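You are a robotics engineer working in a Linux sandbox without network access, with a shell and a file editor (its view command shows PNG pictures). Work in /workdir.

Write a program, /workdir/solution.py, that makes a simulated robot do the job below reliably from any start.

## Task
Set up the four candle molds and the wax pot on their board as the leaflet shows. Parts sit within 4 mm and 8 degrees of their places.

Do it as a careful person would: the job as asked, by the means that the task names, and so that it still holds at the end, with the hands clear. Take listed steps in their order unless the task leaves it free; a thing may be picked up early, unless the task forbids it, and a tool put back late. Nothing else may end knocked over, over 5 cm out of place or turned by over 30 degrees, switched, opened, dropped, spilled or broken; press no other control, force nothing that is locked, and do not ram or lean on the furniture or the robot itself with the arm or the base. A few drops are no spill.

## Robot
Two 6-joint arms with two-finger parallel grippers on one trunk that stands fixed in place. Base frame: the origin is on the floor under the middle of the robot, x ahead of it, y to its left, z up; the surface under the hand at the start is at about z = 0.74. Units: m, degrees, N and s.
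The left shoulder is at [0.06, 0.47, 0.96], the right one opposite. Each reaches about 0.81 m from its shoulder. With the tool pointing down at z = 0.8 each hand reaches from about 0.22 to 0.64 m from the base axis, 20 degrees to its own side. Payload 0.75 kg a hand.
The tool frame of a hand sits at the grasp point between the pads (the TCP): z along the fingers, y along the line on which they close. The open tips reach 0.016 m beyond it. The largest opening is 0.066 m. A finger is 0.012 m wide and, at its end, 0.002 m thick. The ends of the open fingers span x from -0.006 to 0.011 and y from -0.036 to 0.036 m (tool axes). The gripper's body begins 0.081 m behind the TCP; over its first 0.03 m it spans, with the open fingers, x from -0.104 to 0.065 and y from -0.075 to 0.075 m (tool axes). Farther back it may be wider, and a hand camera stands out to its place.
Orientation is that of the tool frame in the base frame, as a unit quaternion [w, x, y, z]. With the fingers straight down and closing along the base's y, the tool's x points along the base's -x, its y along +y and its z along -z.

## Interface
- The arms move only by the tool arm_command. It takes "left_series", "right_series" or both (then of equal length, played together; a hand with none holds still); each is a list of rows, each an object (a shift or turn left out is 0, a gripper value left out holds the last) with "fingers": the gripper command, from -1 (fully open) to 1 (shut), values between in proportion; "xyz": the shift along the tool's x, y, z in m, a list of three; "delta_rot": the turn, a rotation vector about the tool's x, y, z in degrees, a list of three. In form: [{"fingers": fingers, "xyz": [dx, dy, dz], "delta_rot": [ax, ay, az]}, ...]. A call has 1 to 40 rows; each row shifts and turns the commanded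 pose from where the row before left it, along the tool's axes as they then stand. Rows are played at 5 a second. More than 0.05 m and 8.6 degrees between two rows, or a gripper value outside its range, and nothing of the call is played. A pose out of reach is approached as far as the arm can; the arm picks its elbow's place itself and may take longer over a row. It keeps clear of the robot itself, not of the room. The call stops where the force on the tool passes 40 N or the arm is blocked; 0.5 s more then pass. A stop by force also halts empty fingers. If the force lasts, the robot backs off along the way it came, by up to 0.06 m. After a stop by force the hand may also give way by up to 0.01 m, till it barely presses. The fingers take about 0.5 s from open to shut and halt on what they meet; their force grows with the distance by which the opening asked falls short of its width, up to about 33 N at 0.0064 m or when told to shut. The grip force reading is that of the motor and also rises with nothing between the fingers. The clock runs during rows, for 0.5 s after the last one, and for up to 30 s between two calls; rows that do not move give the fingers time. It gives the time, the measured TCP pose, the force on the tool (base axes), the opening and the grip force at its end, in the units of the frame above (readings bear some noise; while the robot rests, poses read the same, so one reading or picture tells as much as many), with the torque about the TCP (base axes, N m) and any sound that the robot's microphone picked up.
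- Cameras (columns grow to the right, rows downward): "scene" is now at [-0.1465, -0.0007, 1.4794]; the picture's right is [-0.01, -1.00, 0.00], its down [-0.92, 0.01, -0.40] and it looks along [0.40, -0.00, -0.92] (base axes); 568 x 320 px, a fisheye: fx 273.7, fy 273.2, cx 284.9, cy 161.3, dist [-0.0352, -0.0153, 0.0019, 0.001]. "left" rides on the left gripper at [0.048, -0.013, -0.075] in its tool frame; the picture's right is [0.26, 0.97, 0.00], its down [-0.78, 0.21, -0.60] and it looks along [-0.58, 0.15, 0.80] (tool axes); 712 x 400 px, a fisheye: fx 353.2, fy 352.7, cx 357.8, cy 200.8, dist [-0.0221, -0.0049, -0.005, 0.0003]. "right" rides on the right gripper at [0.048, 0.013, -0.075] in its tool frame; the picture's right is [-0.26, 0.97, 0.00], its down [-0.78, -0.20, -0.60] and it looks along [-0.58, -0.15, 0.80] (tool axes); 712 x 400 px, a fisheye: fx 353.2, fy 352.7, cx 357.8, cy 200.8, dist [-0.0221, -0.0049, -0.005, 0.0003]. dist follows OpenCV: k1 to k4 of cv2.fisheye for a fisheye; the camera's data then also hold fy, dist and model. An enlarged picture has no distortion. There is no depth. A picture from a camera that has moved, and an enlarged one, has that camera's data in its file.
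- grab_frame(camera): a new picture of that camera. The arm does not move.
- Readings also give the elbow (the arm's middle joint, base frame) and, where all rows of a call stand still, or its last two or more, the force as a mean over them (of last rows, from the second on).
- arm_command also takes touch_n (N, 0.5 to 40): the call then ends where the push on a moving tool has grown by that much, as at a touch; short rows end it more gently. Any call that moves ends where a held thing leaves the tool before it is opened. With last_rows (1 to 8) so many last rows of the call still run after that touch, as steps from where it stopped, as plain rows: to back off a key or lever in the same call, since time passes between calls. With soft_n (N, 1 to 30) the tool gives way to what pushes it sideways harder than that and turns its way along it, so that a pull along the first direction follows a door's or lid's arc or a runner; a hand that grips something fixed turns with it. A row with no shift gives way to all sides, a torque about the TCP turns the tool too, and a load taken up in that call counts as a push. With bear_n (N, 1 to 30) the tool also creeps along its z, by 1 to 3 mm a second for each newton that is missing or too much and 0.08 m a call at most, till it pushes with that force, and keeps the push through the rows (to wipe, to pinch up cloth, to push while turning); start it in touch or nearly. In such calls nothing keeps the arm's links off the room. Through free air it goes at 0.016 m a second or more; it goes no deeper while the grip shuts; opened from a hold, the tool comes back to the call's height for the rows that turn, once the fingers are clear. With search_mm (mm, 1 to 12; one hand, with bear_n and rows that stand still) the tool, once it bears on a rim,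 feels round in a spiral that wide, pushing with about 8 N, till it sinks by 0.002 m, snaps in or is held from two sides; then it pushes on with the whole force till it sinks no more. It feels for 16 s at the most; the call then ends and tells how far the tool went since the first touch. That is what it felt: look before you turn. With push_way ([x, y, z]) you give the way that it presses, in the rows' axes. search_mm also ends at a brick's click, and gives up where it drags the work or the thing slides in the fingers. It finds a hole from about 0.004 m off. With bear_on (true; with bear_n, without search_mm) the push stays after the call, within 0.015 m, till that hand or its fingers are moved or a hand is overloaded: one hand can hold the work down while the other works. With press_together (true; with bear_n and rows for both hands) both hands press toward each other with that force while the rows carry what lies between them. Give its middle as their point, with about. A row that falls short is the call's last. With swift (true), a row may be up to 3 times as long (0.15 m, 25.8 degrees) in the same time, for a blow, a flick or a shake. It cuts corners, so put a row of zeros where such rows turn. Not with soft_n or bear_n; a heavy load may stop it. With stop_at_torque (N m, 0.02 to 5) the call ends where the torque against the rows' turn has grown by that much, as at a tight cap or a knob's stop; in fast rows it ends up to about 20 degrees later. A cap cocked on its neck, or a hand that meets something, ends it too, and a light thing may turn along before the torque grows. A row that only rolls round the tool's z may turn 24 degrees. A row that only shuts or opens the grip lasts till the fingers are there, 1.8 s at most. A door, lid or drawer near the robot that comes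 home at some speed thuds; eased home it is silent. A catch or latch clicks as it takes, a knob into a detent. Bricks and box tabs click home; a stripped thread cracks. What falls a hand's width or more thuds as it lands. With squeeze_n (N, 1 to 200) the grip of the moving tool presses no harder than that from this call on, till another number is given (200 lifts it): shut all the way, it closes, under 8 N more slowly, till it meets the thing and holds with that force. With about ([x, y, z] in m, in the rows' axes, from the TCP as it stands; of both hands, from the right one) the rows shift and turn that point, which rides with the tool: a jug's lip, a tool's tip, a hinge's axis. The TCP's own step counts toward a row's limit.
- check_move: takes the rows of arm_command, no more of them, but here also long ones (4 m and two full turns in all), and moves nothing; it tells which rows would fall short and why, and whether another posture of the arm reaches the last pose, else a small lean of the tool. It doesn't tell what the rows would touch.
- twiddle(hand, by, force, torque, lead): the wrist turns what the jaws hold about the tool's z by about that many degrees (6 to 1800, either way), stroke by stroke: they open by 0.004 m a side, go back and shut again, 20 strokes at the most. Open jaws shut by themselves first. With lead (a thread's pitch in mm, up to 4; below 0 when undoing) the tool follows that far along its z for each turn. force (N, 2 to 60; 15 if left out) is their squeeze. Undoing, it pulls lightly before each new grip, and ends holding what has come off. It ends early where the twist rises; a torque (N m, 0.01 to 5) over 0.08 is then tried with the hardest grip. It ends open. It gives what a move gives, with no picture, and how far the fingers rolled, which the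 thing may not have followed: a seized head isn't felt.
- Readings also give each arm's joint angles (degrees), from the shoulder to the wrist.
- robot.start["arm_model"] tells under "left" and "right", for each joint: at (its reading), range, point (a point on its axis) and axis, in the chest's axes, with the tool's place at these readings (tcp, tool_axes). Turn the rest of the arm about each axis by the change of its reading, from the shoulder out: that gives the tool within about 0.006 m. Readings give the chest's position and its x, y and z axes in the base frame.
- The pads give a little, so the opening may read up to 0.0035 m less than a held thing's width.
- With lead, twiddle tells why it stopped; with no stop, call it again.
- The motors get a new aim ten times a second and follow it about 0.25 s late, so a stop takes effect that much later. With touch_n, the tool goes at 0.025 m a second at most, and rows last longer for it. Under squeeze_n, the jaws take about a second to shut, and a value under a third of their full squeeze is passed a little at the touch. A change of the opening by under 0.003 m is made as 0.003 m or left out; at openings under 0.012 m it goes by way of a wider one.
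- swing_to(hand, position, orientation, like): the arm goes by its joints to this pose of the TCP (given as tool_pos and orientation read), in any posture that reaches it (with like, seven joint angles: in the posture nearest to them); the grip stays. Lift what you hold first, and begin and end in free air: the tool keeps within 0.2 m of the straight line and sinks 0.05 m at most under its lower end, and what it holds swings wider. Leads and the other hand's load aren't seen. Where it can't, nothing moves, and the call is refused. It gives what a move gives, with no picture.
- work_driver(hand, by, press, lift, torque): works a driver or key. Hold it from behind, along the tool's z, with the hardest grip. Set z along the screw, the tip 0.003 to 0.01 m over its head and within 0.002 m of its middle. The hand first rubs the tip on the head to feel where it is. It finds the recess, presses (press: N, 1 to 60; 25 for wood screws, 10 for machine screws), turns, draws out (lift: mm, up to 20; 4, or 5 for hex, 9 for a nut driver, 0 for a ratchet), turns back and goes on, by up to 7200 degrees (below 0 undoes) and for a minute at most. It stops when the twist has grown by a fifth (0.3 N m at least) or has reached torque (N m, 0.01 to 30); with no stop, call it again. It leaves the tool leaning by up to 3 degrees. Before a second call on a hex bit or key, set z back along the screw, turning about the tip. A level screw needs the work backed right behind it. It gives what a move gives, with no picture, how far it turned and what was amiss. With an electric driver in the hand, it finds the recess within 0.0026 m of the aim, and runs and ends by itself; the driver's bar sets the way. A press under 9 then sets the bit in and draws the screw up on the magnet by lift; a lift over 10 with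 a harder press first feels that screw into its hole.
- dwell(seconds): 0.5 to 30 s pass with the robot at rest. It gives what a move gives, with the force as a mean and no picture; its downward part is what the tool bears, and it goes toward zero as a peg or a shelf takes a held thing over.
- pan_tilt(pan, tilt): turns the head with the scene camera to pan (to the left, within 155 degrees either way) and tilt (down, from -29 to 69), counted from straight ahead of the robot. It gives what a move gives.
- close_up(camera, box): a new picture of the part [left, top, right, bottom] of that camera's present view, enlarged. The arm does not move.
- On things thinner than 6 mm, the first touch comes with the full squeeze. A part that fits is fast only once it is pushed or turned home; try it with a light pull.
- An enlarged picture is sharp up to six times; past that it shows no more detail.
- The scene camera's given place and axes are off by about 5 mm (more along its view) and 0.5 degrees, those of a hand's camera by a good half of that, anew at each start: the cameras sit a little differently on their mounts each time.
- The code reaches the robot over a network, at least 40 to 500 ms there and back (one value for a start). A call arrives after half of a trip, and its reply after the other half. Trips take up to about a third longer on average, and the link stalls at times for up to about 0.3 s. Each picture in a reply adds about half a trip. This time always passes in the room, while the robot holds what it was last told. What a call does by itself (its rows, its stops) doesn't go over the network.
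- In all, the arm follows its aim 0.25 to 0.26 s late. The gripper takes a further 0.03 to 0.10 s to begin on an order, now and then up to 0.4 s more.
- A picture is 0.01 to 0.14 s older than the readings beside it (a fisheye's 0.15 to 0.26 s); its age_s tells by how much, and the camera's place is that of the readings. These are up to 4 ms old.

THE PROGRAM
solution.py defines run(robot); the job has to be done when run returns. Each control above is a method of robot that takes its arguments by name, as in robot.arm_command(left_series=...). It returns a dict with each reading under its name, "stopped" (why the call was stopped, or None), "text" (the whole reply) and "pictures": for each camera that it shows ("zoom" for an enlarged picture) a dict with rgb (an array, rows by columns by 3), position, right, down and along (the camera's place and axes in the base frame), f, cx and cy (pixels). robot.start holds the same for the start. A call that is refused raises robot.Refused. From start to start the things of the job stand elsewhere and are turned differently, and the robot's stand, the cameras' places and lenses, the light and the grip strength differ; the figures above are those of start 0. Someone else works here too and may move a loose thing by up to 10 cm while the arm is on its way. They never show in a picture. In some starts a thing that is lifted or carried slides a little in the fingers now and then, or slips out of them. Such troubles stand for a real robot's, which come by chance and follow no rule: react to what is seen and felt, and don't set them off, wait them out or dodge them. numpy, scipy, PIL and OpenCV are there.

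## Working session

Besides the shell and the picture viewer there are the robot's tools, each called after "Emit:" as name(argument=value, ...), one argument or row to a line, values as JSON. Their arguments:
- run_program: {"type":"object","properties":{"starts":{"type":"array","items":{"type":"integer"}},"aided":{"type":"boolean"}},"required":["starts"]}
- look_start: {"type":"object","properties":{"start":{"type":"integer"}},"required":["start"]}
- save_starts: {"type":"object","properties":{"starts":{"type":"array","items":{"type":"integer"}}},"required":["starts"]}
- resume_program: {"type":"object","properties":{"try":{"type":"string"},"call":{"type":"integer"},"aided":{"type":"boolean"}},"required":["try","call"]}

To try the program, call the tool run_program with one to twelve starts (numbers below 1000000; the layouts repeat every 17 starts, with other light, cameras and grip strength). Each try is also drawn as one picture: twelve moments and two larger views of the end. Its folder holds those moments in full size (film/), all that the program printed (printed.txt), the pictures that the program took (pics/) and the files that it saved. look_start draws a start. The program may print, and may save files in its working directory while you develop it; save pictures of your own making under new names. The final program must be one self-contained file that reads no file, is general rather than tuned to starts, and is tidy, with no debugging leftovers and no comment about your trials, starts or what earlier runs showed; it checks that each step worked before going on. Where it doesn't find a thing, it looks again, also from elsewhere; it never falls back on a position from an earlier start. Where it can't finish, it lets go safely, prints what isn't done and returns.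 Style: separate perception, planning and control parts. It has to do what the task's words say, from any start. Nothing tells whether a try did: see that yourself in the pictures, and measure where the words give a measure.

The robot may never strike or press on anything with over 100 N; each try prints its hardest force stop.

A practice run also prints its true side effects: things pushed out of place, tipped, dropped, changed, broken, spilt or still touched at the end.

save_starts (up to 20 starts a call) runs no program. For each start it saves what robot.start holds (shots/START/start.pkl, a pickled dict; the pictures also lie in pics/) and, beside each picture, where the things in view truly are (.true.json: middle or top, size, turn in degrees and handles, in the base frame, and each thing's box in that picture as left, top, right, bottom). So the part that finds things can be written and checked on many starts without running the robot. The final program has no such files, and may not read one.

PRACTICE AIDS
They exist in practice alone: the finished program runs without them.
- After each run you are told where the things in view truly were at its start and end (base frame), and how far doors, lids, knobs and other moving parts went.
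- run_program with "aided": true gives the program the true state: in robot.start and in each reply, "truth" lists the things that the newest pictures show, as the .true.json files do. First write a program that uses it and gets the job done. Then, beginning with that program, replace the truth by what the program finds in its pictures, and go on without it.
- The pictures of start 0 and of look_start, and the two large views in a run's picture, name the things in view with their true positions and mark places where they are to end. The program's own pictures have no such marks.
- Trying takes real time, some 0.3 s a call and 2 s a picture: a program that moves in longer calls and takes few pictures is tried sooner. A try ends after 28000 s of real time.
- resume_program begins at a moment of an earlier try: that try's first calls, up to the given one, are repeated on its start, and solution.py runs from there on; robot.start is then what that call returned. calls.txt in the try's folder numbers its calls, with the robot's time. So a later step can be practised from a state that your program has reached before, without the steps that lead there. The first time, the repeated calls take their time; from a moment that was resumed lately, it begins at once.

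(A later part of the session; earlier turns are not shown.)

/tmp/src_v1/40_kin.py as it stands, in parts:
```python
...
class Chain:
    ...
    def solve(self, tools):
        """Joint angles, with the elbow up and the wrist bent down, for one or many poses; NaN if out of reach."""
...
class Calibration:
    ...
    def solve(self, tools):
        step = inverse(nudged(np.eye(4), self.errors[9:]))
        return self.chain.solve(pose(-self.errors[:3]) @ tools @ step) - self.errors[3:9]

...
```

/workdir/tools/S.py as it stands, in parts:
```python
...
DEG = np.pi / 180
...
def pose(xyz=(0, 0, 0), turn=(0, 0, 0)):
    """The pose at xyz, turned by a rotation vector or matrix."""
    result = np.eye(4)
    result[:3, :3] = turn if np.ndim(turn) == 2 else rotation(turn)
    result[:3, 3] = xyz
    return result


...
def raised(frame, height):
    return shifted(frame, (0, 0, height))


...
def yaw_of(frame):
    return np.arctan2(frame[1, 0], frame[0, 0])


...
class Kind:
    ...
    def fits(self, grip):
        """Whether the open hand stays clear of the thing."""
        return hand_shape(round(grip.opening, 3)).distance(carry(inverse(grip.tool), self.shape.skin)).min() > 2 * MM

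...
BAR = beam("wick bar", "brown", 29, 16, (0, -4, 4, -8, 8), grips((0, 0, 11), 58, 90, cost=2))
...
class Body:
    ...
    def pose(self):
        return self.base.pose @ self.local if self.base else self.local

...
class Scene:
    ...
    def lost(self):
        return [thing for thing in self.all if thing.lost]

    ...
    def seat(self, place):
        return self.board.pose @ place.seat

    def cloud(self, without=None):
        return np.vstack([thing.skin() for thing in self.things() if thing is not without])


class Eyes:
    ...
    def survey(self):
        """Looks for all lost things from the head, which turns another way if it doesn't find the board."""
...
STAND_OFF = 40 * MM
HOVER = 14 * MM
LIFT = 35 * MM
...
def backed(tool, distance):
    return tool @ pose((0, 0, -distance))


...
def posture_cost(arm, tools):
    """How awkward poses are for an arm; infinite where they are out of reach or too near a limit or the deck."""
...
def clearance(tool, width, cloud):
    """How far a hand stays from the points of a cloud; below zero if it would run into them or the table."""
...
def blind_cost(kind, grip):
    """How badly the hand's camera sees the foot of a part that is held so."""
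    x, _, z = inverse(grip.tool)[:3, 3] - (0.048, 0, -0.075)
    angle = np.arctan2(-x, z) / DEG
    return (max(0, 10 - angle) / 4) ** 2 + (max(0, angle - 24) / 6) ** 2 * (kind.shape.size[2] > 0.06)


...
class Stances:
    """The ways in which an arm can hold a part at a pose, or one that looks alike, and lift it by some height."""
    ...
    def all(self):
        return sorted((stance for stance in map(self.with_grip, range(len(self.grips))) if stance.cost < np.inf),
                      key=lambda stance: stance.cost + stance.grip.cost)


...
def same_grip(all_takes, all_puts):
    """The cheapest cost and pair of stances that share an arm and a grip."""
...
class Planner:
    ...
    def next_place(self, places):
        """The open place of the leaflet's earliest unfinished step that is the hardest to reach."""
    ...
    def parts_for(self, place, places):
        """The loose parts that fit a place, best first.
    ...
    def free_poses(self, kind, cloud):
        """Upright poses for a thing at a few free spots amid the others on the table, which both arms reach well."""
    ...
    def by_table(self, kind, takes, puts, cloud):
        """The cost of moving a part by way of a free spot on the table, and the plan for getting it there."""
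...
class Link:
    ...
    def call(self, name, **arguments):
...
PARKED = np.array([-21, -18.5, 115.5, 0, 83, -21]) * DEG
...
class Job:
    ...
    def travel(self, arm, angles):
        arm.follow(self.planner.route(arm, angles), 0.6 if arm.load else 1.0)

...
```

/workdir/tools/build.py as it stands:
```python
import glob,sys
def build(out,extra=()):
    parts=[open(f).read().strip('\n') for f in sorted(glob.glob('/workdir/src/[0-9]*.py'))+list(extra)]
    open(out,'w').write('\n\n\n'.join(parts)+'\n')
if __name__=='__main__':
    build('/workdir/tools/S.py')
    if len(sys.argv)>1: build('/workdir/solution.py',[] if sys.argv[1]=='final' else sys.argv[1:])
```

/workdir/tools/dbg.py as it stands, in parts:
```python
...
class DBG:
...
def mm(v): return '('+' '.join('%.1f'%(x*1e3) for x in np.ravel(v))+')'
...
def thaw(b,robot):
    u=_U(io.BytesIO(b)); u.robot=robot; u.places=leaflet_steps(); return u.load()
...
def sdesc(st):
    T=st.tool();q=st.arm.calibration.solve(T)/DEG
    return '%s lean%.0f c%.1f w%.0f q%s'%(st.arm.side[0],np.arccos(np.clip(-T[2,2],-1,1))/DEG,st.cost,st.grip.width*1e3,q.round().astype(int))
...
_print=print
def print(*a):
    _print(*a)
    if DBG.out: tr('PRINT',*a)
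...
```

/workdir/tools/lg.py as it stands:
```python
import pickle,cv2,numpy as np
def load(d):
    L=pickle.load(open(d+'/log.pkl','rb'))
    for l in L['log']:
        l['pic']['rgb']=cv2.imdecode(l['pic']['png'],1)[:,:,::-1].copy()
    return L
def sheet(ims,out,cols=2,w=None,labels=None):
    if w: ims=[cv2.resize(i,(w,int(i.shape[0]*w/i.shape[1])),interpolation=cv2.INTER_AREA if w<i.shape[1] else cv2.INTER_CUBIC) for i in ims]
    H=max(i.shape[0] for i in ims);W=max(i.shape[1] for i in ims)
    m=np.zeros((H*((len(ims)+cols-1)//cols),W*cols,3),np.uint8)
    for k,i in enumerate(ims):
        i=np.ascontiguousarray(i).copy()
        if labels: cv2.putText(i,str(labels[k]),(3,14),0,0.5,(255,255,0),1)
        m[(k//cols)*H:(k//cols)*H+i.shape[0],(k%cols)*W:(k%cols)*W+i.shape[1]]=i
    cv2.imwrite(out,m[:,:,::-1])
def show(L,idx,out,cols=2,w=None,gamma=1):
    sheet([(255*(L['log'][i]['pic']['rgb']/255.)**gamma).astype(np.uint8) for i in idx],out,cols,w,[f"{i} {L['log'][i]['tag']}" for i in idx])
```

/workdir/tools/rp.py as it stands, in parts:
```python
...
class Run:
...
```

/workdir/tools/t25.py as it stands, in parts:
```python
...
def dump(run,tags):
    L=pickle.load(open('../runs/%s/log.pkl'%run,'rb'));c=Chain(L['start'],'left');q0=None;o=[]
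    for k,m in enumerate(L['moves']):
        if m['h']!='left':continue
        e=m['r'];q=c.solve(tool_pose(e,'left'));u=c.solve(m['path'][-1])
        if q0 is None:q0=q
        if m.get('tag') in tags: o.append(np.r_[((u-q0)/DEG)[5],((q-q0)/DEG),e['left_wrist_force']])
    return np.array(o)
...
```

```bash
cd /workdir/tools; tail -42 ../runs/029_start49/trace.txt | cut -c1-220; grep -n "wick bar" ../runs/029_start49/trace.txt | head -5 | cut -c1-200; grep -n "fill wax pot" -A60 ../runs/029_start38/trace.txt | cut -c1-210 | head -48
```

```text
 516 1170.7     CHECK_LOAD l L1.00/149 dh(0.5 -0.0 0.5)(0.1 -0.0 -0.1) @(276.3 -165.5 33.1)(0.0 0.3 20.2)  0.2s 
 516 1170.7   insert l lean35 c0.0 w16 q[ 45  44  76 -39  42  70]
 517 1179.9     pass_gate (38.0)
 518 1179.9       WATCH l L0.95/150 dh(-0.1 -0.0 -0.1)(-0.1 0.1 0.0) @(6.1 -2.7 103.7)(0.0 0.4 90.1)  b0.90/130(1.0 1.2 0.5) | short  0.94/16 @(6.2 -0.2 12.0)(0.2 -0.5 60.0)  0.6s 
 519 1182.3       settle n1 off(-0.9 0.9 0.3) 0.3 F[-1  2  0]
 520 1182.3       WATCH l L0.93/149 dh(-0.0 0.0 -0.0)(0.0 0.0 0.0) @(5.4 -1.4 95.5)(0.3 0.3 90.1)  b0.91/116(-0.3 0.0 -0.1) | short  0.00/4 @(6.2 -0.2 12.0)(0.2 -0.5 60.0)  0.5s 
 523 1187.4       settle n3 off(0.7 -0.4 -0.4) 0.2 F[ 2 -1  0]
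 527 1194.2       lower n4 to 7.0 off(0.2 -0.4 7.2) @(6.8 -0.7 61.2)(-0.0 0.0 90.1) F[ 1 -1 -2] 
 527 1194.2     pass_gate (4.0)
 528 1194.2       WATCH l b0.92/98(0.2 -0.2 0.2) | votive 0.97/123 @(6.1 -0.6 8.1)(0.1 -0.1 45.0) ERR (0.1 0.3 0.3) yaw 0.0 tilt 0.1/0 0.3s 
 528 1194.2       settle n0 off(-0.2 -0.5 0.0) 0.0 F[ 1 -1 -2]
 529 1196.7       lower n1 to 0.0 off(1.1 -1.3 0.1) @(7.4 0.4 54.1)(-0.0 -0.2 90.0) F[0 0 1] 
 530 1197.7     set_fingers 30.0 -> 30.4 g0.0 F[ 0  0 -1]
 532 1199.9   IS_SEATED l b0.93/114(0.0 -0.2 -0.2) | wick b 0.87/175 @(7.1 0.4 54.2)(0.2 0.1 89.7)  0.7s True
 532 1199.9   PRINT Placed a wick bar.
 532 1199.9 fill wick bar (-62.0 0.0 54.0)
 532 1199.9 PRINT Setback: no wick bar is to be seen that a hand can bring to its place.
 532 1199.9 recover 
 534 1206.7   set_fingers 30.4 -> 30.4 g0.1 F[ 2 -3 -1]
 536 1215.4 fill wick bar (-62.0 0.0 54.0)
 536 1215.4 PRINT Setback: no wick bar is to be seen that a hand can bring to its place.
 536 1215.4 recover 
 537 1221.1 fill wick bar (-62.0 0.0 54.0)
 537 1221.1 PRINT Setback: no wick bar is to be seen that a hand can bring to its place.
 537 1221.1 recover 
 538 1226.2 fill wick bar (-62.0 0.0 54.0)
 538 1226.2 PRINT Setback: no wick bar is to be seen that a hand can bring to its place.
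 538 1226.2 recover 
 539 1231.3 fill wick bar (-62.0 0.0 54.0)
 539 1231.3 PRINT Setback: no wick bar is to be seen that a hand can bring to its place.
 539 1231.3 recover 
 540 1236.9 fill wick bar (-62.0 0.0 54.0)
 540 1236.9 PRINT Setback: no wick bar is to be seen that a hand can bring to its place.
 540 1236.9 recover 
 541 1242.5 fill wick bar (-62.0 0.0 54.0)
 541 1242.5 PRINT Setback: no wick bar is to be seen that a hand can bring to its place.
 541 1242.5 recover 
 542 1248.3 fill wick bar (-62.0 0.0 54.0)
 542 1248.3 PRINT Setback: no wick bar is to be seen that a hand can bring to its place.
 542 1248.3 PRINT Giving up: too many setbacks.
 543 1253.9 PRINT Not in place: 1 x wick bar, 1 x wax pot
 543 1253.9 PRINT placed 16 calls 543 t 1253.9 cpu 162
11:   3    4.5    wick bar LOST
12:   3    4.5    wick bar LOST
13:   3    4.5    wick bar LOST
28:   6   12.0    wick bar LOST
29:   6   12.0    wick bar LOST
526: 748 1926.0 fill wax pot (152.0 0.0 8.0)
527- 748 1926.0   take r lean5 c0.2 w55 q[  0  12 129   3  43  51]
528- 749 1928.5     set_fingers 66.0 -> 66.0 g0.1 F[-3 -3  0]
529- 751 1935.9     FIND_PART r | wax po 0.93/266 @(-448.9 176.9 -0.6)(0.0 -0.0 -142.1)  0.4s 
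530- 753 1939.5     settle n2 off(1.2 -0.5 -0.3) 0.1 F[0 0 0]
531- 754 1941.3     settle n0 off(0.4 -0.1 0.1) 0.2 F[-1 -1 -1]
532- 755 1942.7     set_fingers 0.0 -> 54.2 g33.0 F[-1  0  0]
533- 757 1945.3     CHECK_LOAD r L0.95/271 dh(0.5 0.1 -0.2)(-0.1 -0.4 0.1) @(-449.0 178.9 32.8)(0.5 -0.3 -142.1)  0.5s 
534- 761 1964.8   CHECK_LOAD r L0.85/271 dh(-0.1 0.1 0.1)(0.0 0.1 -0.0) @(-46.3 223.2 12.1)(0.2 -0.0 69.1)  1.4s 
535- 761 1964.8   set_down r lean5 c0.0 w55 q[ 56  44  71  -9  65 -96]
536- 763 1969.6     lower n2 to 0.0 off(0.1 0.3 -0.4) @(-45.0 222.9 -0.6)(-0.1 0.1 69.3) F[-3 -6 -1] 
537- 764 1970.5     set_fingers 66.0 -> 66.0 g0.0 F[0 1 0]
538: 765 1972.7 fill wax pot (152.0 0.0 8.0)
539- 765 1972.7   take l lean25 c1.2 w55 q[  67   55   52  -24   62 -103]
540- 766 1973.7     set_fingers 66.0 -> 66.0 g0.2 F[1 0 1]
541- 770 1992.3     FIND_PART l | wax po 0.99/248 @(-43.7 225.3 -0.2)(-0.0 -0.0 69.3)  0.4s 
542- 771 1994.4     settle n1 off(0.7 -0.8 1.4) 0.4 F[ 1 -4 -1]
543- 773 1997.8     settle n1 off(0.4 -0.5 0.9) 0.3 F[ 0  2 -1]
544- 774 1999.3     set_fingers 0.0 -> 54.9 g32.7 F[0 0 2]
545- 776 2002.0     CHECK_LOAD l L0.98/242 dh(0.1 -0.1 -0.5)(0.4 -0.6 0.2) @(-45.3 227.0 30.4)(0.3 -1.1 69.5)  0.4s 
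546- 776 2002.0   insert l lean25 c0.0 w55 q[ 27  64  33  19  62 134]
547- 780 2033.0     pass_gate (20.0)
548- 781 2033.0       WATCH l L0.89/235 dh(-6.2 -3.4 -3.5)(-2.8 5.0 -0.1) @(150.4 -0.8 32.4)(4.5 2.2 0.2)  b0.96/102(0.5 -1.2 0.9) 1.0s 
549- 781 2033.0 PRINT Setback: the left arm doesn't reach there.
550- 781 2033.0 recover 
551- 784 2039.8   CHECK_LOAD l L0.91/234 dh(-0.2 -0.2 0.1)(-0.1 0.2 0.1) @(146.6 -15.6 148.2)(6.6 8.9 0.1)  0.4s 
552: 784 2039.8 fill wax pot (152.0 0.0 8.0)
553- 788 2063.8   CHECK_LOAD l L0.91/235 dh(-0.1 -0.1 -0.0)(-0.1 0.1 -0.2) @(14.2 234.2 13.1)(0.0 -0.2 99.0)  0.4s 
554- 788 2063.8   set_down l lean20 c0.0 w55 q[ 64  52  56 -19  72 -80]
555- 790 2067.4     lower n2 to 0.0 off(-2.2 -0.1 -0.4) @(14.3 235.1 -1.7)(0.2 -0.2 99.1) F[ 0  1 -2] 
556- 791 2068.4     set_fingers 66.0 -> 66.0 g0.1 F[-3  5 -1]
557: 792 2070.6 fill wax pot (152.0 0.0 8.0)
558- 792 2070.6   take l lean30 c1.7 w55 q[ 67  54  56 -30  74 107]
559- 795 2081.2     FIND_PART l | wax po 0.83/350 @(12.3 236.2 -2.6)(-0.2 0.0 102.0)  0.7s 
560- 797 2085.0     settle n2 off(1.1 -0.3 1.4) 0.1 F[ 1 -3  0]
561- 798 2087.0     settle n0 off(0.2 -0.6 -0.0) 0.3 F[ 1 -3 -1]
562- 799 2088.5     set_fingers 0.0 -> 54.2 g33.3 F[1 0 0]
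563- 801 2091.1     CHECK_LOAD l L0.76/357 dh(-0.3 0.1 -0.5)(-0.1 -0.1 -0.0) @(11.0 236.0 29.0)(-0.1 -0.2 102.0)  1.2s 
564- 801 2091.1   insert l lean30 c0.0 w55 q[ 26  61  40  25  55 -51]
565- 803 2106.1     pass_gate (20.0)
566- 804 2106.1       WATCH l L0.68/358 dh(0.3 0.1 -0.0)(0.0 -0.2 0.0) @(153.5 2.6 29.4)(-0.4 -1.2 0.1)  b0.92/143(-1.7 0.2 -0.9) 1.4s 
567- 806 2111.6       settle n2 off(0.9 0.5 -1.7) 0.2 F[ 6 -2 -2]
568- 807 2111.6       WATCH l L0.68/358 dh(-0.0 -0.0 -0.0)(-0.0 0.0 0.0) @(152.5 -0.7 29.2)(-0.1 0.0 -0.1)  b0.91/160(0.1 0.2 0.1) 1.3s 
569- 813 2124.9       settle n6 off(-0.4 1.0 -0.5) 0.2 F[-5  2 -2]
570- 816 2131.8       lower n3 to 0.0 off(0.8 0.0 0.0) @(152.1 -0.8 8.0)(0.1 0.2 0.1) F[ 8 -3  3] 
571- 817 2132.6     set_fingers 66.0 -> 66.0 g0.0 F[-1  1  0]
572- 819 2134.8   IS_SEATED l b0.96/117(0.8 -0.4 0.8) | wax po 0.80/319 @(152.8 0.4 7.7)(0.5 -0.0 0.6)  1.0s True
573- 819 2134.8   PRINT Placed a wax pot.
```

View /workdir/runs/029_start49/film.png

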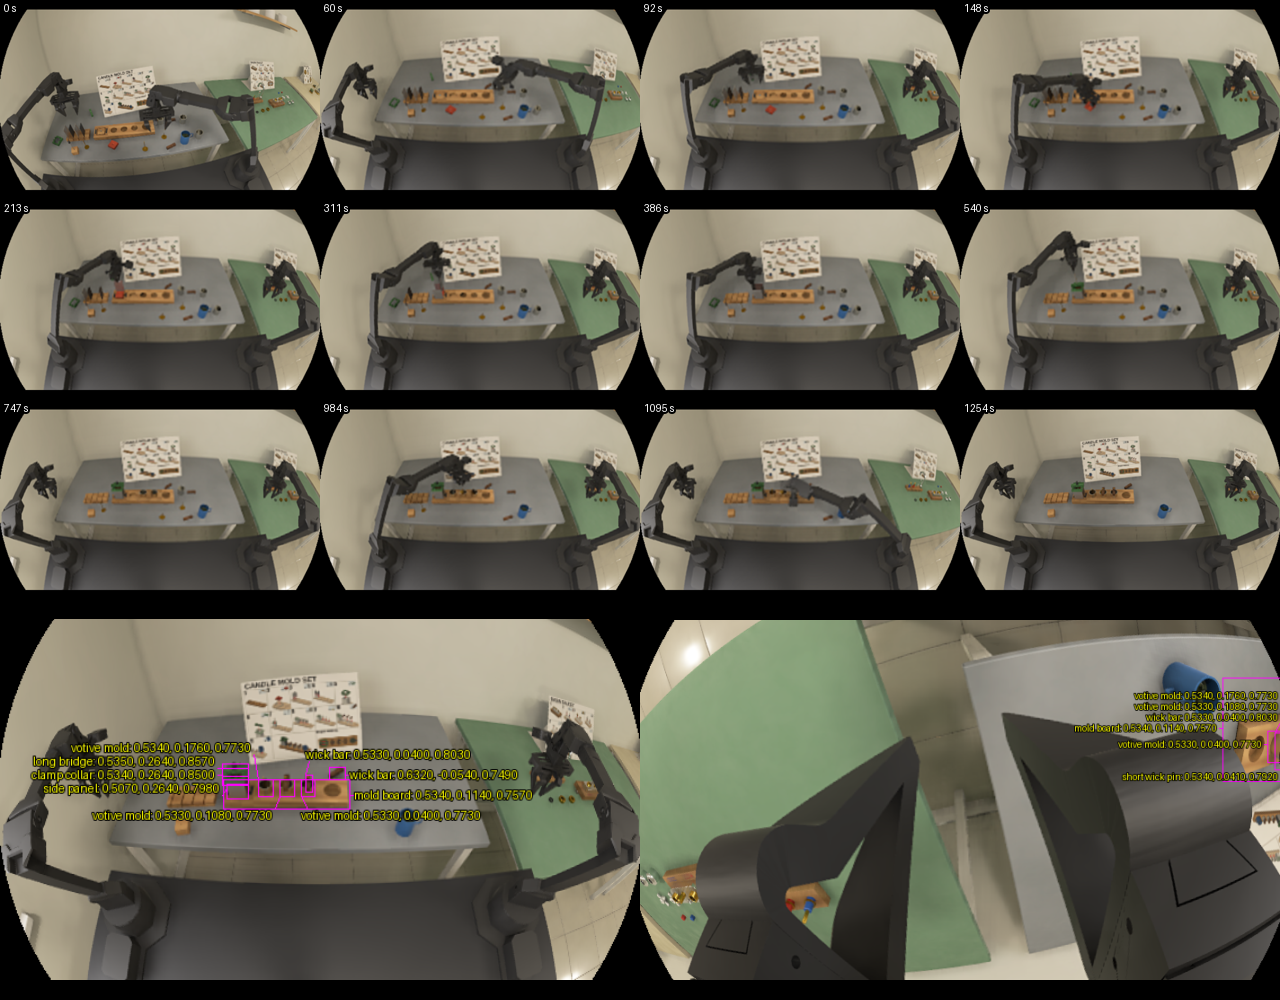

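```bash
cd /workdir/tools; export OMP_NUM_THREADS=1 OPENBLAS_NUM_THREADS=1; cat > t60.py <<'E'
from rp import *
R=Run(sys.argv[1]);f=R.d+'/snap/%04d_fill.pkl'%int(sys.argv[2])
J=thaw(open(f,'rb').read(),R);DBG.job=J;DBG.out=sys.stdout
place=J.planner.next_place(J.places);print(place.kind.name,J.scene.seat(place)[:3,3])
for part in J.planner.parts_for(place,J.places):
    kind=part.kind;cloud=J.scene.cloud(without=part);print(part.pose[:3,3],yaw_of(part.pose)/DEG)
    grips=kind.grips
    takes=[Stances(arm,kind,grips,part.pose,LIFT,cloud) for arm in J.arms]
    blind=[blind_cost(kind,g) for g in grips]
    puts=[Stances(arm,kind,grips,J.scene.seat(place),max(place.gates)+HOVER,cloud,blind,kind.cants) for arm in J.arms]
    for s in takes+puts: print(s.arm.side,np.isfinite(s.bounds).sum(),len(s.all()),[sdesc(x) for x in s.all()[:2]])
    print(same_grip(takes,puts)[0],len(J.planner.free_poses(kind,cloud)),J.planner.by_table(kind,takes,puts,cloud)[0])
    for w in J.planner.free_poses(kind,cloud):
        there=[Stances(arm,kind,grips,w,LIFT,cloud) for arm in J.arms]
        _print(w[:2,3],yaw_of(w)/DEG,round(same_grip(takes,there)[0],1),round(same_grip(there,puts)[0],1))
E
python3 t60.py 029_start49 532 | cut -c1-250
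```

```text
wick bar [0.53 0.18 0.79]
   0 1199.9 PRINT wick bar [0.53 0.18 0.79]
[ 0.63 -0.05  0.74] 132.05014290684986
   0 1199.9 PRINT [ 0.63 -0.05  0.74] 132.05014290684986
left 0 0 []
   0 1199.9 PRINT left 0 0 []
right 2 0 []
   0 1199.9 PRINT right 2 0 []
left 152 132 ['l lean0 c3.5 w16 q[31 53 51  0 78 30]', 'l lean0 c3.5 w16 q[31 53 51  0 78 30]']
   0 1199.9 PRINT left 152 132 ['l lean0 c3.5 w16 q[31 53 51  0 78 30]', 'l lean0 c3.5 w16 q[31 53 51  0 78 30]']
right 0 0 []
   0 1199.9 PRINT right 0 0 []
inf 36 inf
   0 1199.9 PRINT inf 36 infTraceback (most recent call last):
  File "/workdir/tools/t60.py", line 15, in <module>
    _print(w[:2,3],yaw_of(w)/DEG,round(same_grip(takes,there)[0],1),round(same_grip(there,puts)[0],1))
    ^^^^^^
NameError: name '_print' is not defined. Did you mean: 'print'?
```

```bash
cd /workdir/tools; export OMP_NUM_THREADS=1 OPENBLAS_NUM_THREADS=1; cat ../src/40_kin.py | head -70; cat > t61.py <<'E'
from rp import *
from builtins import print
R=Run(sys.argv[1]);f=R.d+'/snap/%04d_fill.pkl'%int(sys.argv[2])
J=thaw(open(f,'rb').read(),R);DBG.job=J;DBG.out=sys.stdout
place=J.planner.next_place(J.places)
part=J.planner.parts_for(place,J.places)[0];arm=J.arms[1];cloud=J.scene.cloud(without=part)
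for tilt in list(range(-70,-25,5))+list(range(30,71,5)):
  for g in grips((0,0,11),58,90,[tilt]):
    T=part.pose@g.tool
    qs=[arm.calibration.solve(x) for x in (T,raised(T,LIFT),backed(T,STAND_OFF))]
    if np.isfinite(qs[0]).all(): print(tilt,BAR.fits(g),[(q/DEG).round().astype(int) for q in qs[:2]],[round(float(posture_cost(arm,x)),1) for x in (T,raised(T,LIFT),backed(T,STAND_OFF))],mm([clearance(T,g.opening,cloud),clearance(T,g.width,cloud),clearance(backed(T,STAND_OFF),g.opening,cloud)]))
print(arm.chain.low/DEG,arm.chain.high/DEG)
E
python3 t61.py 029_start49 532 | cut -c1-250
```

```text
# ======================================================================================================================
# Kinematics
# ======================================================================================================================


def tool_pose(reply, side):
    w, x, y, z = reply[side + "_orientation"]
    return pose(reply[side + "_tool_pos"], Rotation.from_quat([x, y, z, w]).as_matrix())


class Chain:
    """The joints of one arm. Angles are in radians and leave out the joint that is locked."""

    def __init__(self, start, side):
        model = start["arm_model"][side]
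        chest = pose(start["chest position"], np.array(start["chest axes"]).T)
        self.moving = [i for i, (low, high) in enumerate(model["range"]) if high > low]
        self.rest = np.array(model["at"])[self.moving] * DEG
        self.low, self.high = np.array(model["range"])[self.moving].T * DEG
        self.points = carry(chest, np.array(model["point"])[self.moving])
        self.axes = unit(np.array(model["axis"])[self.moving] @ chest[:3, :3].T)
        self.tool = chest @ pose(model["tcp"], Rotation.from_matrix(np.array(model["tool_axes"]).T).as_matrix())
        self.measure_links()

    def links(self, angles):
        """The tool's pose, and the joints' points and axes, at these angles."""
        frame, points, axes = np.eye(4), np.empty((6, 3)), np.empty((6, 3))
        for i, (point, axis, change) in enumerate(zip(self.points, self.axes, angles - self.rest)):
            points[i], axes[i] = frame[:3, :3] @ point + frame[:3, 3], frame[:3, :3] @ axis
            turn = rotation(axis * change)
            frame = frame @ pose(point - turn @ point, turn)
        return frame @ self.tool, points, axes

    def forward(self, angles):
        return self.links(angles)[0]

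    def jacobian(self, angles):
        """The tool's pose, and how it shifts and turns in the base's axes with each joint."""
        tool, points, axes = self.links(angles)
        return tool, np.hstack([np.cross(axes, tool[:3, 3] - points), axes]).T

    def measure_links(self):
        """Finds the measures that the closed-form inverse needs, from the posture with a level forearm."""
        tool, points, axes = self.links(np.array([0, 0, 90, 0, 90, 0]) * DEG)
        self.shoulder, self.upper_arm = points[1], (points[2] - points[1])[[0, 2]]
        self.forearm, self.hand = np.linalg.norm(points[4] - points[2]), np.linalg.norm(tool[:3, 3] - points[4])
        self.signs = np.sign(axes[np.arange(6), [2, 1, 1, 0, 1, 2]]) * (1, 1, 1, 1, 1, -1)

    def solve(self, tools):
        """Joint angles, with the elbow up and the wrist bent down, for one or many poses; NaN if out of reach."""
        wrist = tools[..., :3, 3] - self.hand * tools[..., :3, 2] - self.shoulder
        out, up = np.hypot(wrist[..., 0], wrist[..., 1]), wrist[..., 2]
        span, upper = np.hypot(out, up), np.linalg.norm(self.upper_arm)
        opening = (upper ** 2 + span ** 2 - self.forearm ** 2) / (2 * upper * span)
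        rise = np.arctan2(up, out) + np.arccos(np.where(np.abs(opening) < 1, opening, np.nan))
        pan = np.arctan2(wrist[..., 1], wrist[..., 0])
        lift = np.arctan2(self.upper_arm[1], self.upper_arm[0]) - rise
        pitch = np.arctan2(upper * np.sin(rise) - up, out - upper * np.cos(rise))
        along = np.stack([np.cos(pan) * np.cos(pitch), np.sin(pan) * np.cos(pitch), -np.sin(pitch)], axis=-1)
        side = np.stack([-np.sin(pan), np.cos(pan), 0 * pan], axis=-1)
        seen = np.stack([along, side, np.cross(along, side)], axis=-2) @ tools[..., :3, :3]
        roll = np.arctan2(seen[..., 1, 2], -seen[..., 2, 2])
        bend = np.arccos(np.clip(seen[..., 0, 2], -1, 1))
        spin = np.arctan2(seen[..., 0, 1], -seen[..., 0, 0])
        return np.stack([pan, lift, pitch - lift + np.pi / 2, roll, bend, spin], axis=-1) * self.signs

    def weight_torques(self, angles):
        """The torque of the arm's own weight about each joint."""
        tool, points, axes = self.links(angles)
        ends = np.vstack([points[1:], tool[:3, 3]])
-70 True [array([  35,   63,   73,  162,   25, -167]), array([  35,   58,   76,  161,   23, -165])] [inf, inf, inf] (-1000.0 -1000.0 -1000.0)
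-65 True [array([  35,   61,   72,  157,   18, -162]), array([  35,   56,   75,  155,   15, -159])] [inf, inf, inf] (-1000.0 -1000.0 -1.4)
-60 True [array([  35,   60,   70,  147,   10, -152]), array([  35,   56,   72,  139,    8, -144])] [inf, inf, inf] (-1000.0 -1000.0 0.9)
-55 True [array([  35,   60,   67,  109,    4, -114]), array([ 35,  55,  69,  82,   4, -87])] [inf, inf, inf] (-5.3 -5.9 4.3)
-50 True [array([ 36,  60,  64,  38,   6, -43]), array([ 36,  56,  65,  28,   9, -32])] [inf, inf, inf] (-4.4 -3.7 5.1)
-45 True [array([ 36,  61,  59,  15,  14, -20]), array([ 36,  57,  60,  13,  17, -17])] [inf, inf, inf] (-4.2 -2.5 5.8)
-40 True [array([ 36,  63,  52,   8,  23, -13]), array([ 36,  59,  53,   7,  26, -11])] [inf, 3.9, inf] (-3.5 -0.3 8.9)
-35 True [array([36, 66, 43,  4, 34, -9]), array([36, 62, 44,  4, 37, -8])] [2.2, 1.2, 2.7] (-0.9 -0.0 11.9)
-30 True [array([36, 71, 30,  2, 46, -7]), array([36, 68, 30,  2, 50, -6])] [inf, 3.1, 0.5] (1.6 1.6 12.7)
30 True [array([ 36,  69,  35,   3,  44, 173]), array([ 36,  66,  36,   2,  47, 173])] [inf, inf, inf] (-2.3 0.3 12.7)
35 True [array([ 36,  65,  47,   5,  32, 170]), array([ 36,  61,  47,   4,  35, 171])] [inf, inf, inf] (-3.7 -1.0 11.9)
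40 True [array([ 36,  62,  54,   9,  22, 166]), array([ 36,  58,  55,   8,  25, 168])] [inf, inf, inf] (-4.0 -3.7 9.5)
45 True [array([ 36,  61,  60,  18,  13, 158]), array([ 36,  56,  62,  14,  16, 161])] [inf, inf, inf] (-4.2 -5.2 6.4)
50 True [array([ 36,  60,  65,  44,   6, 131]), array([ 36,  55,  66,  32,   8, 143])] [inf, inf, inf] (-1000.0 -1000.0 5.1)
55 True [array([ 35,  60,  69, 116,   5,  59]), array([35, 55, 70, 92,  4, 83])] [inf, inf, inf] (-1000.0 -1000.0 4.1)
60 True [array([ 35,  61,  71, 148,  11,  27]), array([ 35,  56,  73, 141,   9,  34])] [inf, inf, inf] (-1000.0 -1000.0 -1000.0)
65 True [array([ 35,  62,  73, 158,  18,  18]), array([ 35,  57,  75, 155,  16,  20])] [inf, inf, inf] (-1000.0 -1000.0 -1000.0)
70 True [array([ 35,  63,  74, 162,  26,  13]), array([ 35,  58,  77, 161,  23,  15])] [inf, inf, inf] (-1000.0 -1000.0 -1000.0)
[-175. -104.    2. -175. -105. -175.] [175.  70. 178. 175. 126. 175.]
```

```bash
cd /workdir/tools; cat dry.py; ls ../runs | sed 's/.*start//' | sort -n | uniq | tr '\n' ' '; ls ../shots/14 ../shots/14/pics; grep -h -A1 "isn't where it was" ../runs/029*/trace.txt | head; grep -h "wick bar (" ../runs/029_start38/trace.txt ../runs/029_start40/trace.txt | grep -v fill | cut -c1-120
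```

```text
from ba import *
import sys,time,pickle,os
class Fake:
    Refused=RuntimeError
    def __init__(s,start,pics):
        s.start=start;s.pics=pics;s.ch={h:Chain(start,h) for h in('left','right')}
        s.q={h:s.ch[h].solve(tool_pose(start,h)) for h in s.ch};s.aim={};s.t=0;s.w={h:0.066 for h in s.ch};s.n=0;s.held=0
    def rep(s):
        r={'stopped':None,'text':''};s.n+=1
        for h in s.ch:
            T=s.ch[h].forward(s.q[h]);x,y,z,w=Rotation.from_matrix(T[:3,:3]).as_quat()
            r[h+'_tool_pos']=T[:3,3];r[h+'_orientation']=[w,x,y,z];r[h+'_width']=s.w[h];r[h+'_wrist_force']=[0,0,0]
        return r
    def go(s,h):
        u=s.ch[h].solve(s.aim[h]);assert np.isfinite(u).all(),'aim out of reach'
        g=s.ch[h].weight_torques(s.q[h]);b=Arm.FRICTION+Arm.LOADED_FRICTION*abs(g);c=u+Arm.SOFTNESS*g
        s.q[h]=np.clip(s.q[h],c-b,c+b)
    def swing_to(s,hand,position,orientation,like):
        w,x,y,z=orientation;s.aim[hand]=pose(position,Rotation.from_quat([x,y,z,w]).as_matrix());s.go(hand);return s.rep()
    def arm_command(s,**k):
        for n,rows in k.items():
            h=n[:-7];s.t+=0.8+0.2*len(rows)
            for r in rows:
                if 'fingers' in r: s.w[h]=0.033*(1-r['fingers']) or s.held
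                if 'xyz' in r: s.aim[h]=nudged(s.aim[h],np.r_[r['xyz'],np.array(r['delta_rot'])*DEG]);s.go(h)
        return s.rep()
    def dwell(s,**k): return s.rep()
    def pan_tilt(s,**k): return s.rep()
    def grab_frame(s,camera): return {'pictures':{'scene':s.pics.pop(0)}}
    def close_up(s,camera,box): return {'pictures':{'zoom':s.pics.pop(0)}}
def desc(st):
    T=st.tool();q=st.arm.calibration.solve(T)/DEG
    g=st.grip.tool;c=carry(g,FINGER_TIP)*1e3
    return '%s ln%2.0f l%2.0f e%3.0f c%4.1f'%(st.arm.side[0],np.arccos(-T[2,2])/DEG,q[1],q[2],st.cost)+' cant%.0f'%(lean_of(st.where)/DEG)*int(lean_of(st.where)>0.02)
def qd(st): return '%s ln%.0f q%s'%(st.arm.side[0],np.arccos(-st.tool()[2,2])/DEG,(st.arm.calibration.solve(st.tool())/DEG).round().astype(int).tolist())
def gd(g): return 'w%.0f z%.0f t%.0f'%(g.width*1e3,carry(g.tool,FINGER_TIP)[2]*1e3,np.arccos(-g.tool[2,2])/DEG)
def dry(start,pics,name,verbose):
    f=Fake(start,pics);J=Job(f)
    J.eyes.find_mount=lambda a:setattr(a,'mount_measured',True)
    def cal(arm): arm.calibration.learn(arm.angles(),arm.pose,np.eye(6)*1e-9);return True
    J.eyes.calibrate=cal;J.eyes.find_part=lambda *a:None;J.eyes.check_load=lambda *a:None;J.eyes.watch=lambda *x:None;J.eyes.is_seated=lambda a,p:setattr(p,'local',p.berths[J.scene.board]) or True
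    co=J.close_on
    def close_on(arm,grip,part): f.held=grip.width;co(arm,grip,part)
    J.close_on=close_on;pl=J.planner.plan
    def plan(part,place,n):
        t=time.time();p=pl(part,place,n)
        if not p: print('  no plan',part.kind.name);return
        g=p.put.grip
        if verbose or p.meetings or not p.arrives or p.take.cost+p.put.cost+g.cost>9:
            print('  %-14s'%part.kind.name,desc(p.take),'|',desc(p.put),'w%.0f g%.1f'%(g.width*1e3,g.cost),'AIR'+''.join('\n        %s %s -> %s %s'%(qd(a),gd(a.grip),qd(b),gd(b.grip)) for a,b in p.meetings) if p.meetings else '' if p.arrives else 'TABLE',"%.1fs"%(time.time()-t))
        return p
    J.planner.plan=plan;t=time.time();print(name)
    def rec(): raise Trouble("recover")
    J.recover=rec
    import S;S.print=lambda m:m.startswith('Placed') or print('  >',m)
    try: J.run()
    except Trouble as e: print('  TROUBLE',e)
    print('  calls',f.n,'time',round(f.t),'cpu',round(time.time()-t))
    return J
if __name__=='__main__':
  for st in map(int,sys.argv[2:]):
    L=load('../runs/013_start%d'%st);dry(L['start'],[l['pic'] for l in L['log'][:4]],st,int(sys.argv[1]))
1 10 13 17 18 19 20 21 22 23 24 25 26 28 29 32 34 35 36 37 38 39 40 41 42 43 49 51 52 69 86 ../shots/14:
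pics
start.pkl

../shots/14/pics:
000_left.json
000_left.png
000_left.true.json
000_right.json
000_right.png
000_right.true.json
000_scene.json
000_scene.png
000_scene.true.json
 634 1655.7 PRINT Setback: the wick bar isn't where it was.
 634 1655.7 recover 
--
 486 1105.0 PRINT Setback: the wick bar isn't where it was.
 486 1105.0 recover 
  11   14.1    wick bar (409.7 -153.1 740.0)(1.5 0.0) ERR (1.9 0.0 0.0) yaw -0.5 tilt 0.0/0
  11   14.1    wick bar (403.4 -357.3 740.0)(104.3 0.0) 
  11   14.1    wick bar (482.0 -377.1 740.0)(76.8 0.0) ERR (-0.2 0.6 0.0) yaw -0.2 tilt 0.0/0
 640 1666.0    wick bar (407.9 -182.9 740.0)(157.7 0.0) ERR (0.8 -0.1 -0.2) yaw -0.2 tilt 0.0/0
  11   13.5    wick bar (634.0 -203.4 740.0)(81.6 0.0) 
  11   13.5    wick bar (501.4 -172.5 740.0)(46.9 0.0) ERR (0.2 -0.1 0.0) yaw 0.7 tilt 0.0/0
  11   13.5    wick bar (589.2 -242.6 740.0)(70.8 0.0) ERR (-0.5 -0.5 0.0) yaw -0.3 tilt 0.0/0
 492 1115.6    wick bar (554.8 -192.3 740.0)(68.3 0.0) ERR (0.6 0.2 -0.3) yaw 0.2 tilt 0.0/0
```

```bash
cd /workdir/tools; cat > x3.py <<'E'
import pickle
def run(robot):
    J=Job(robot);pics=[];call=J.link.call
    def c(name,**a):
        r=call(name,**a)
        if name in('grab_frame','close_up'): pics.append(list(r['pictures'].values())[0])
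        return r
    J.link.call=c
    for arm in J.arms: J.travel(arm,PARKED)
    J.eyes.survey()
    pickle.dump((dict(robot.start),pics),open('dry.pkl','wb'));print([t.kind.name for t in J.scene.lost()])
E
python3 build.py x3.py
```

```text
(no output)
```

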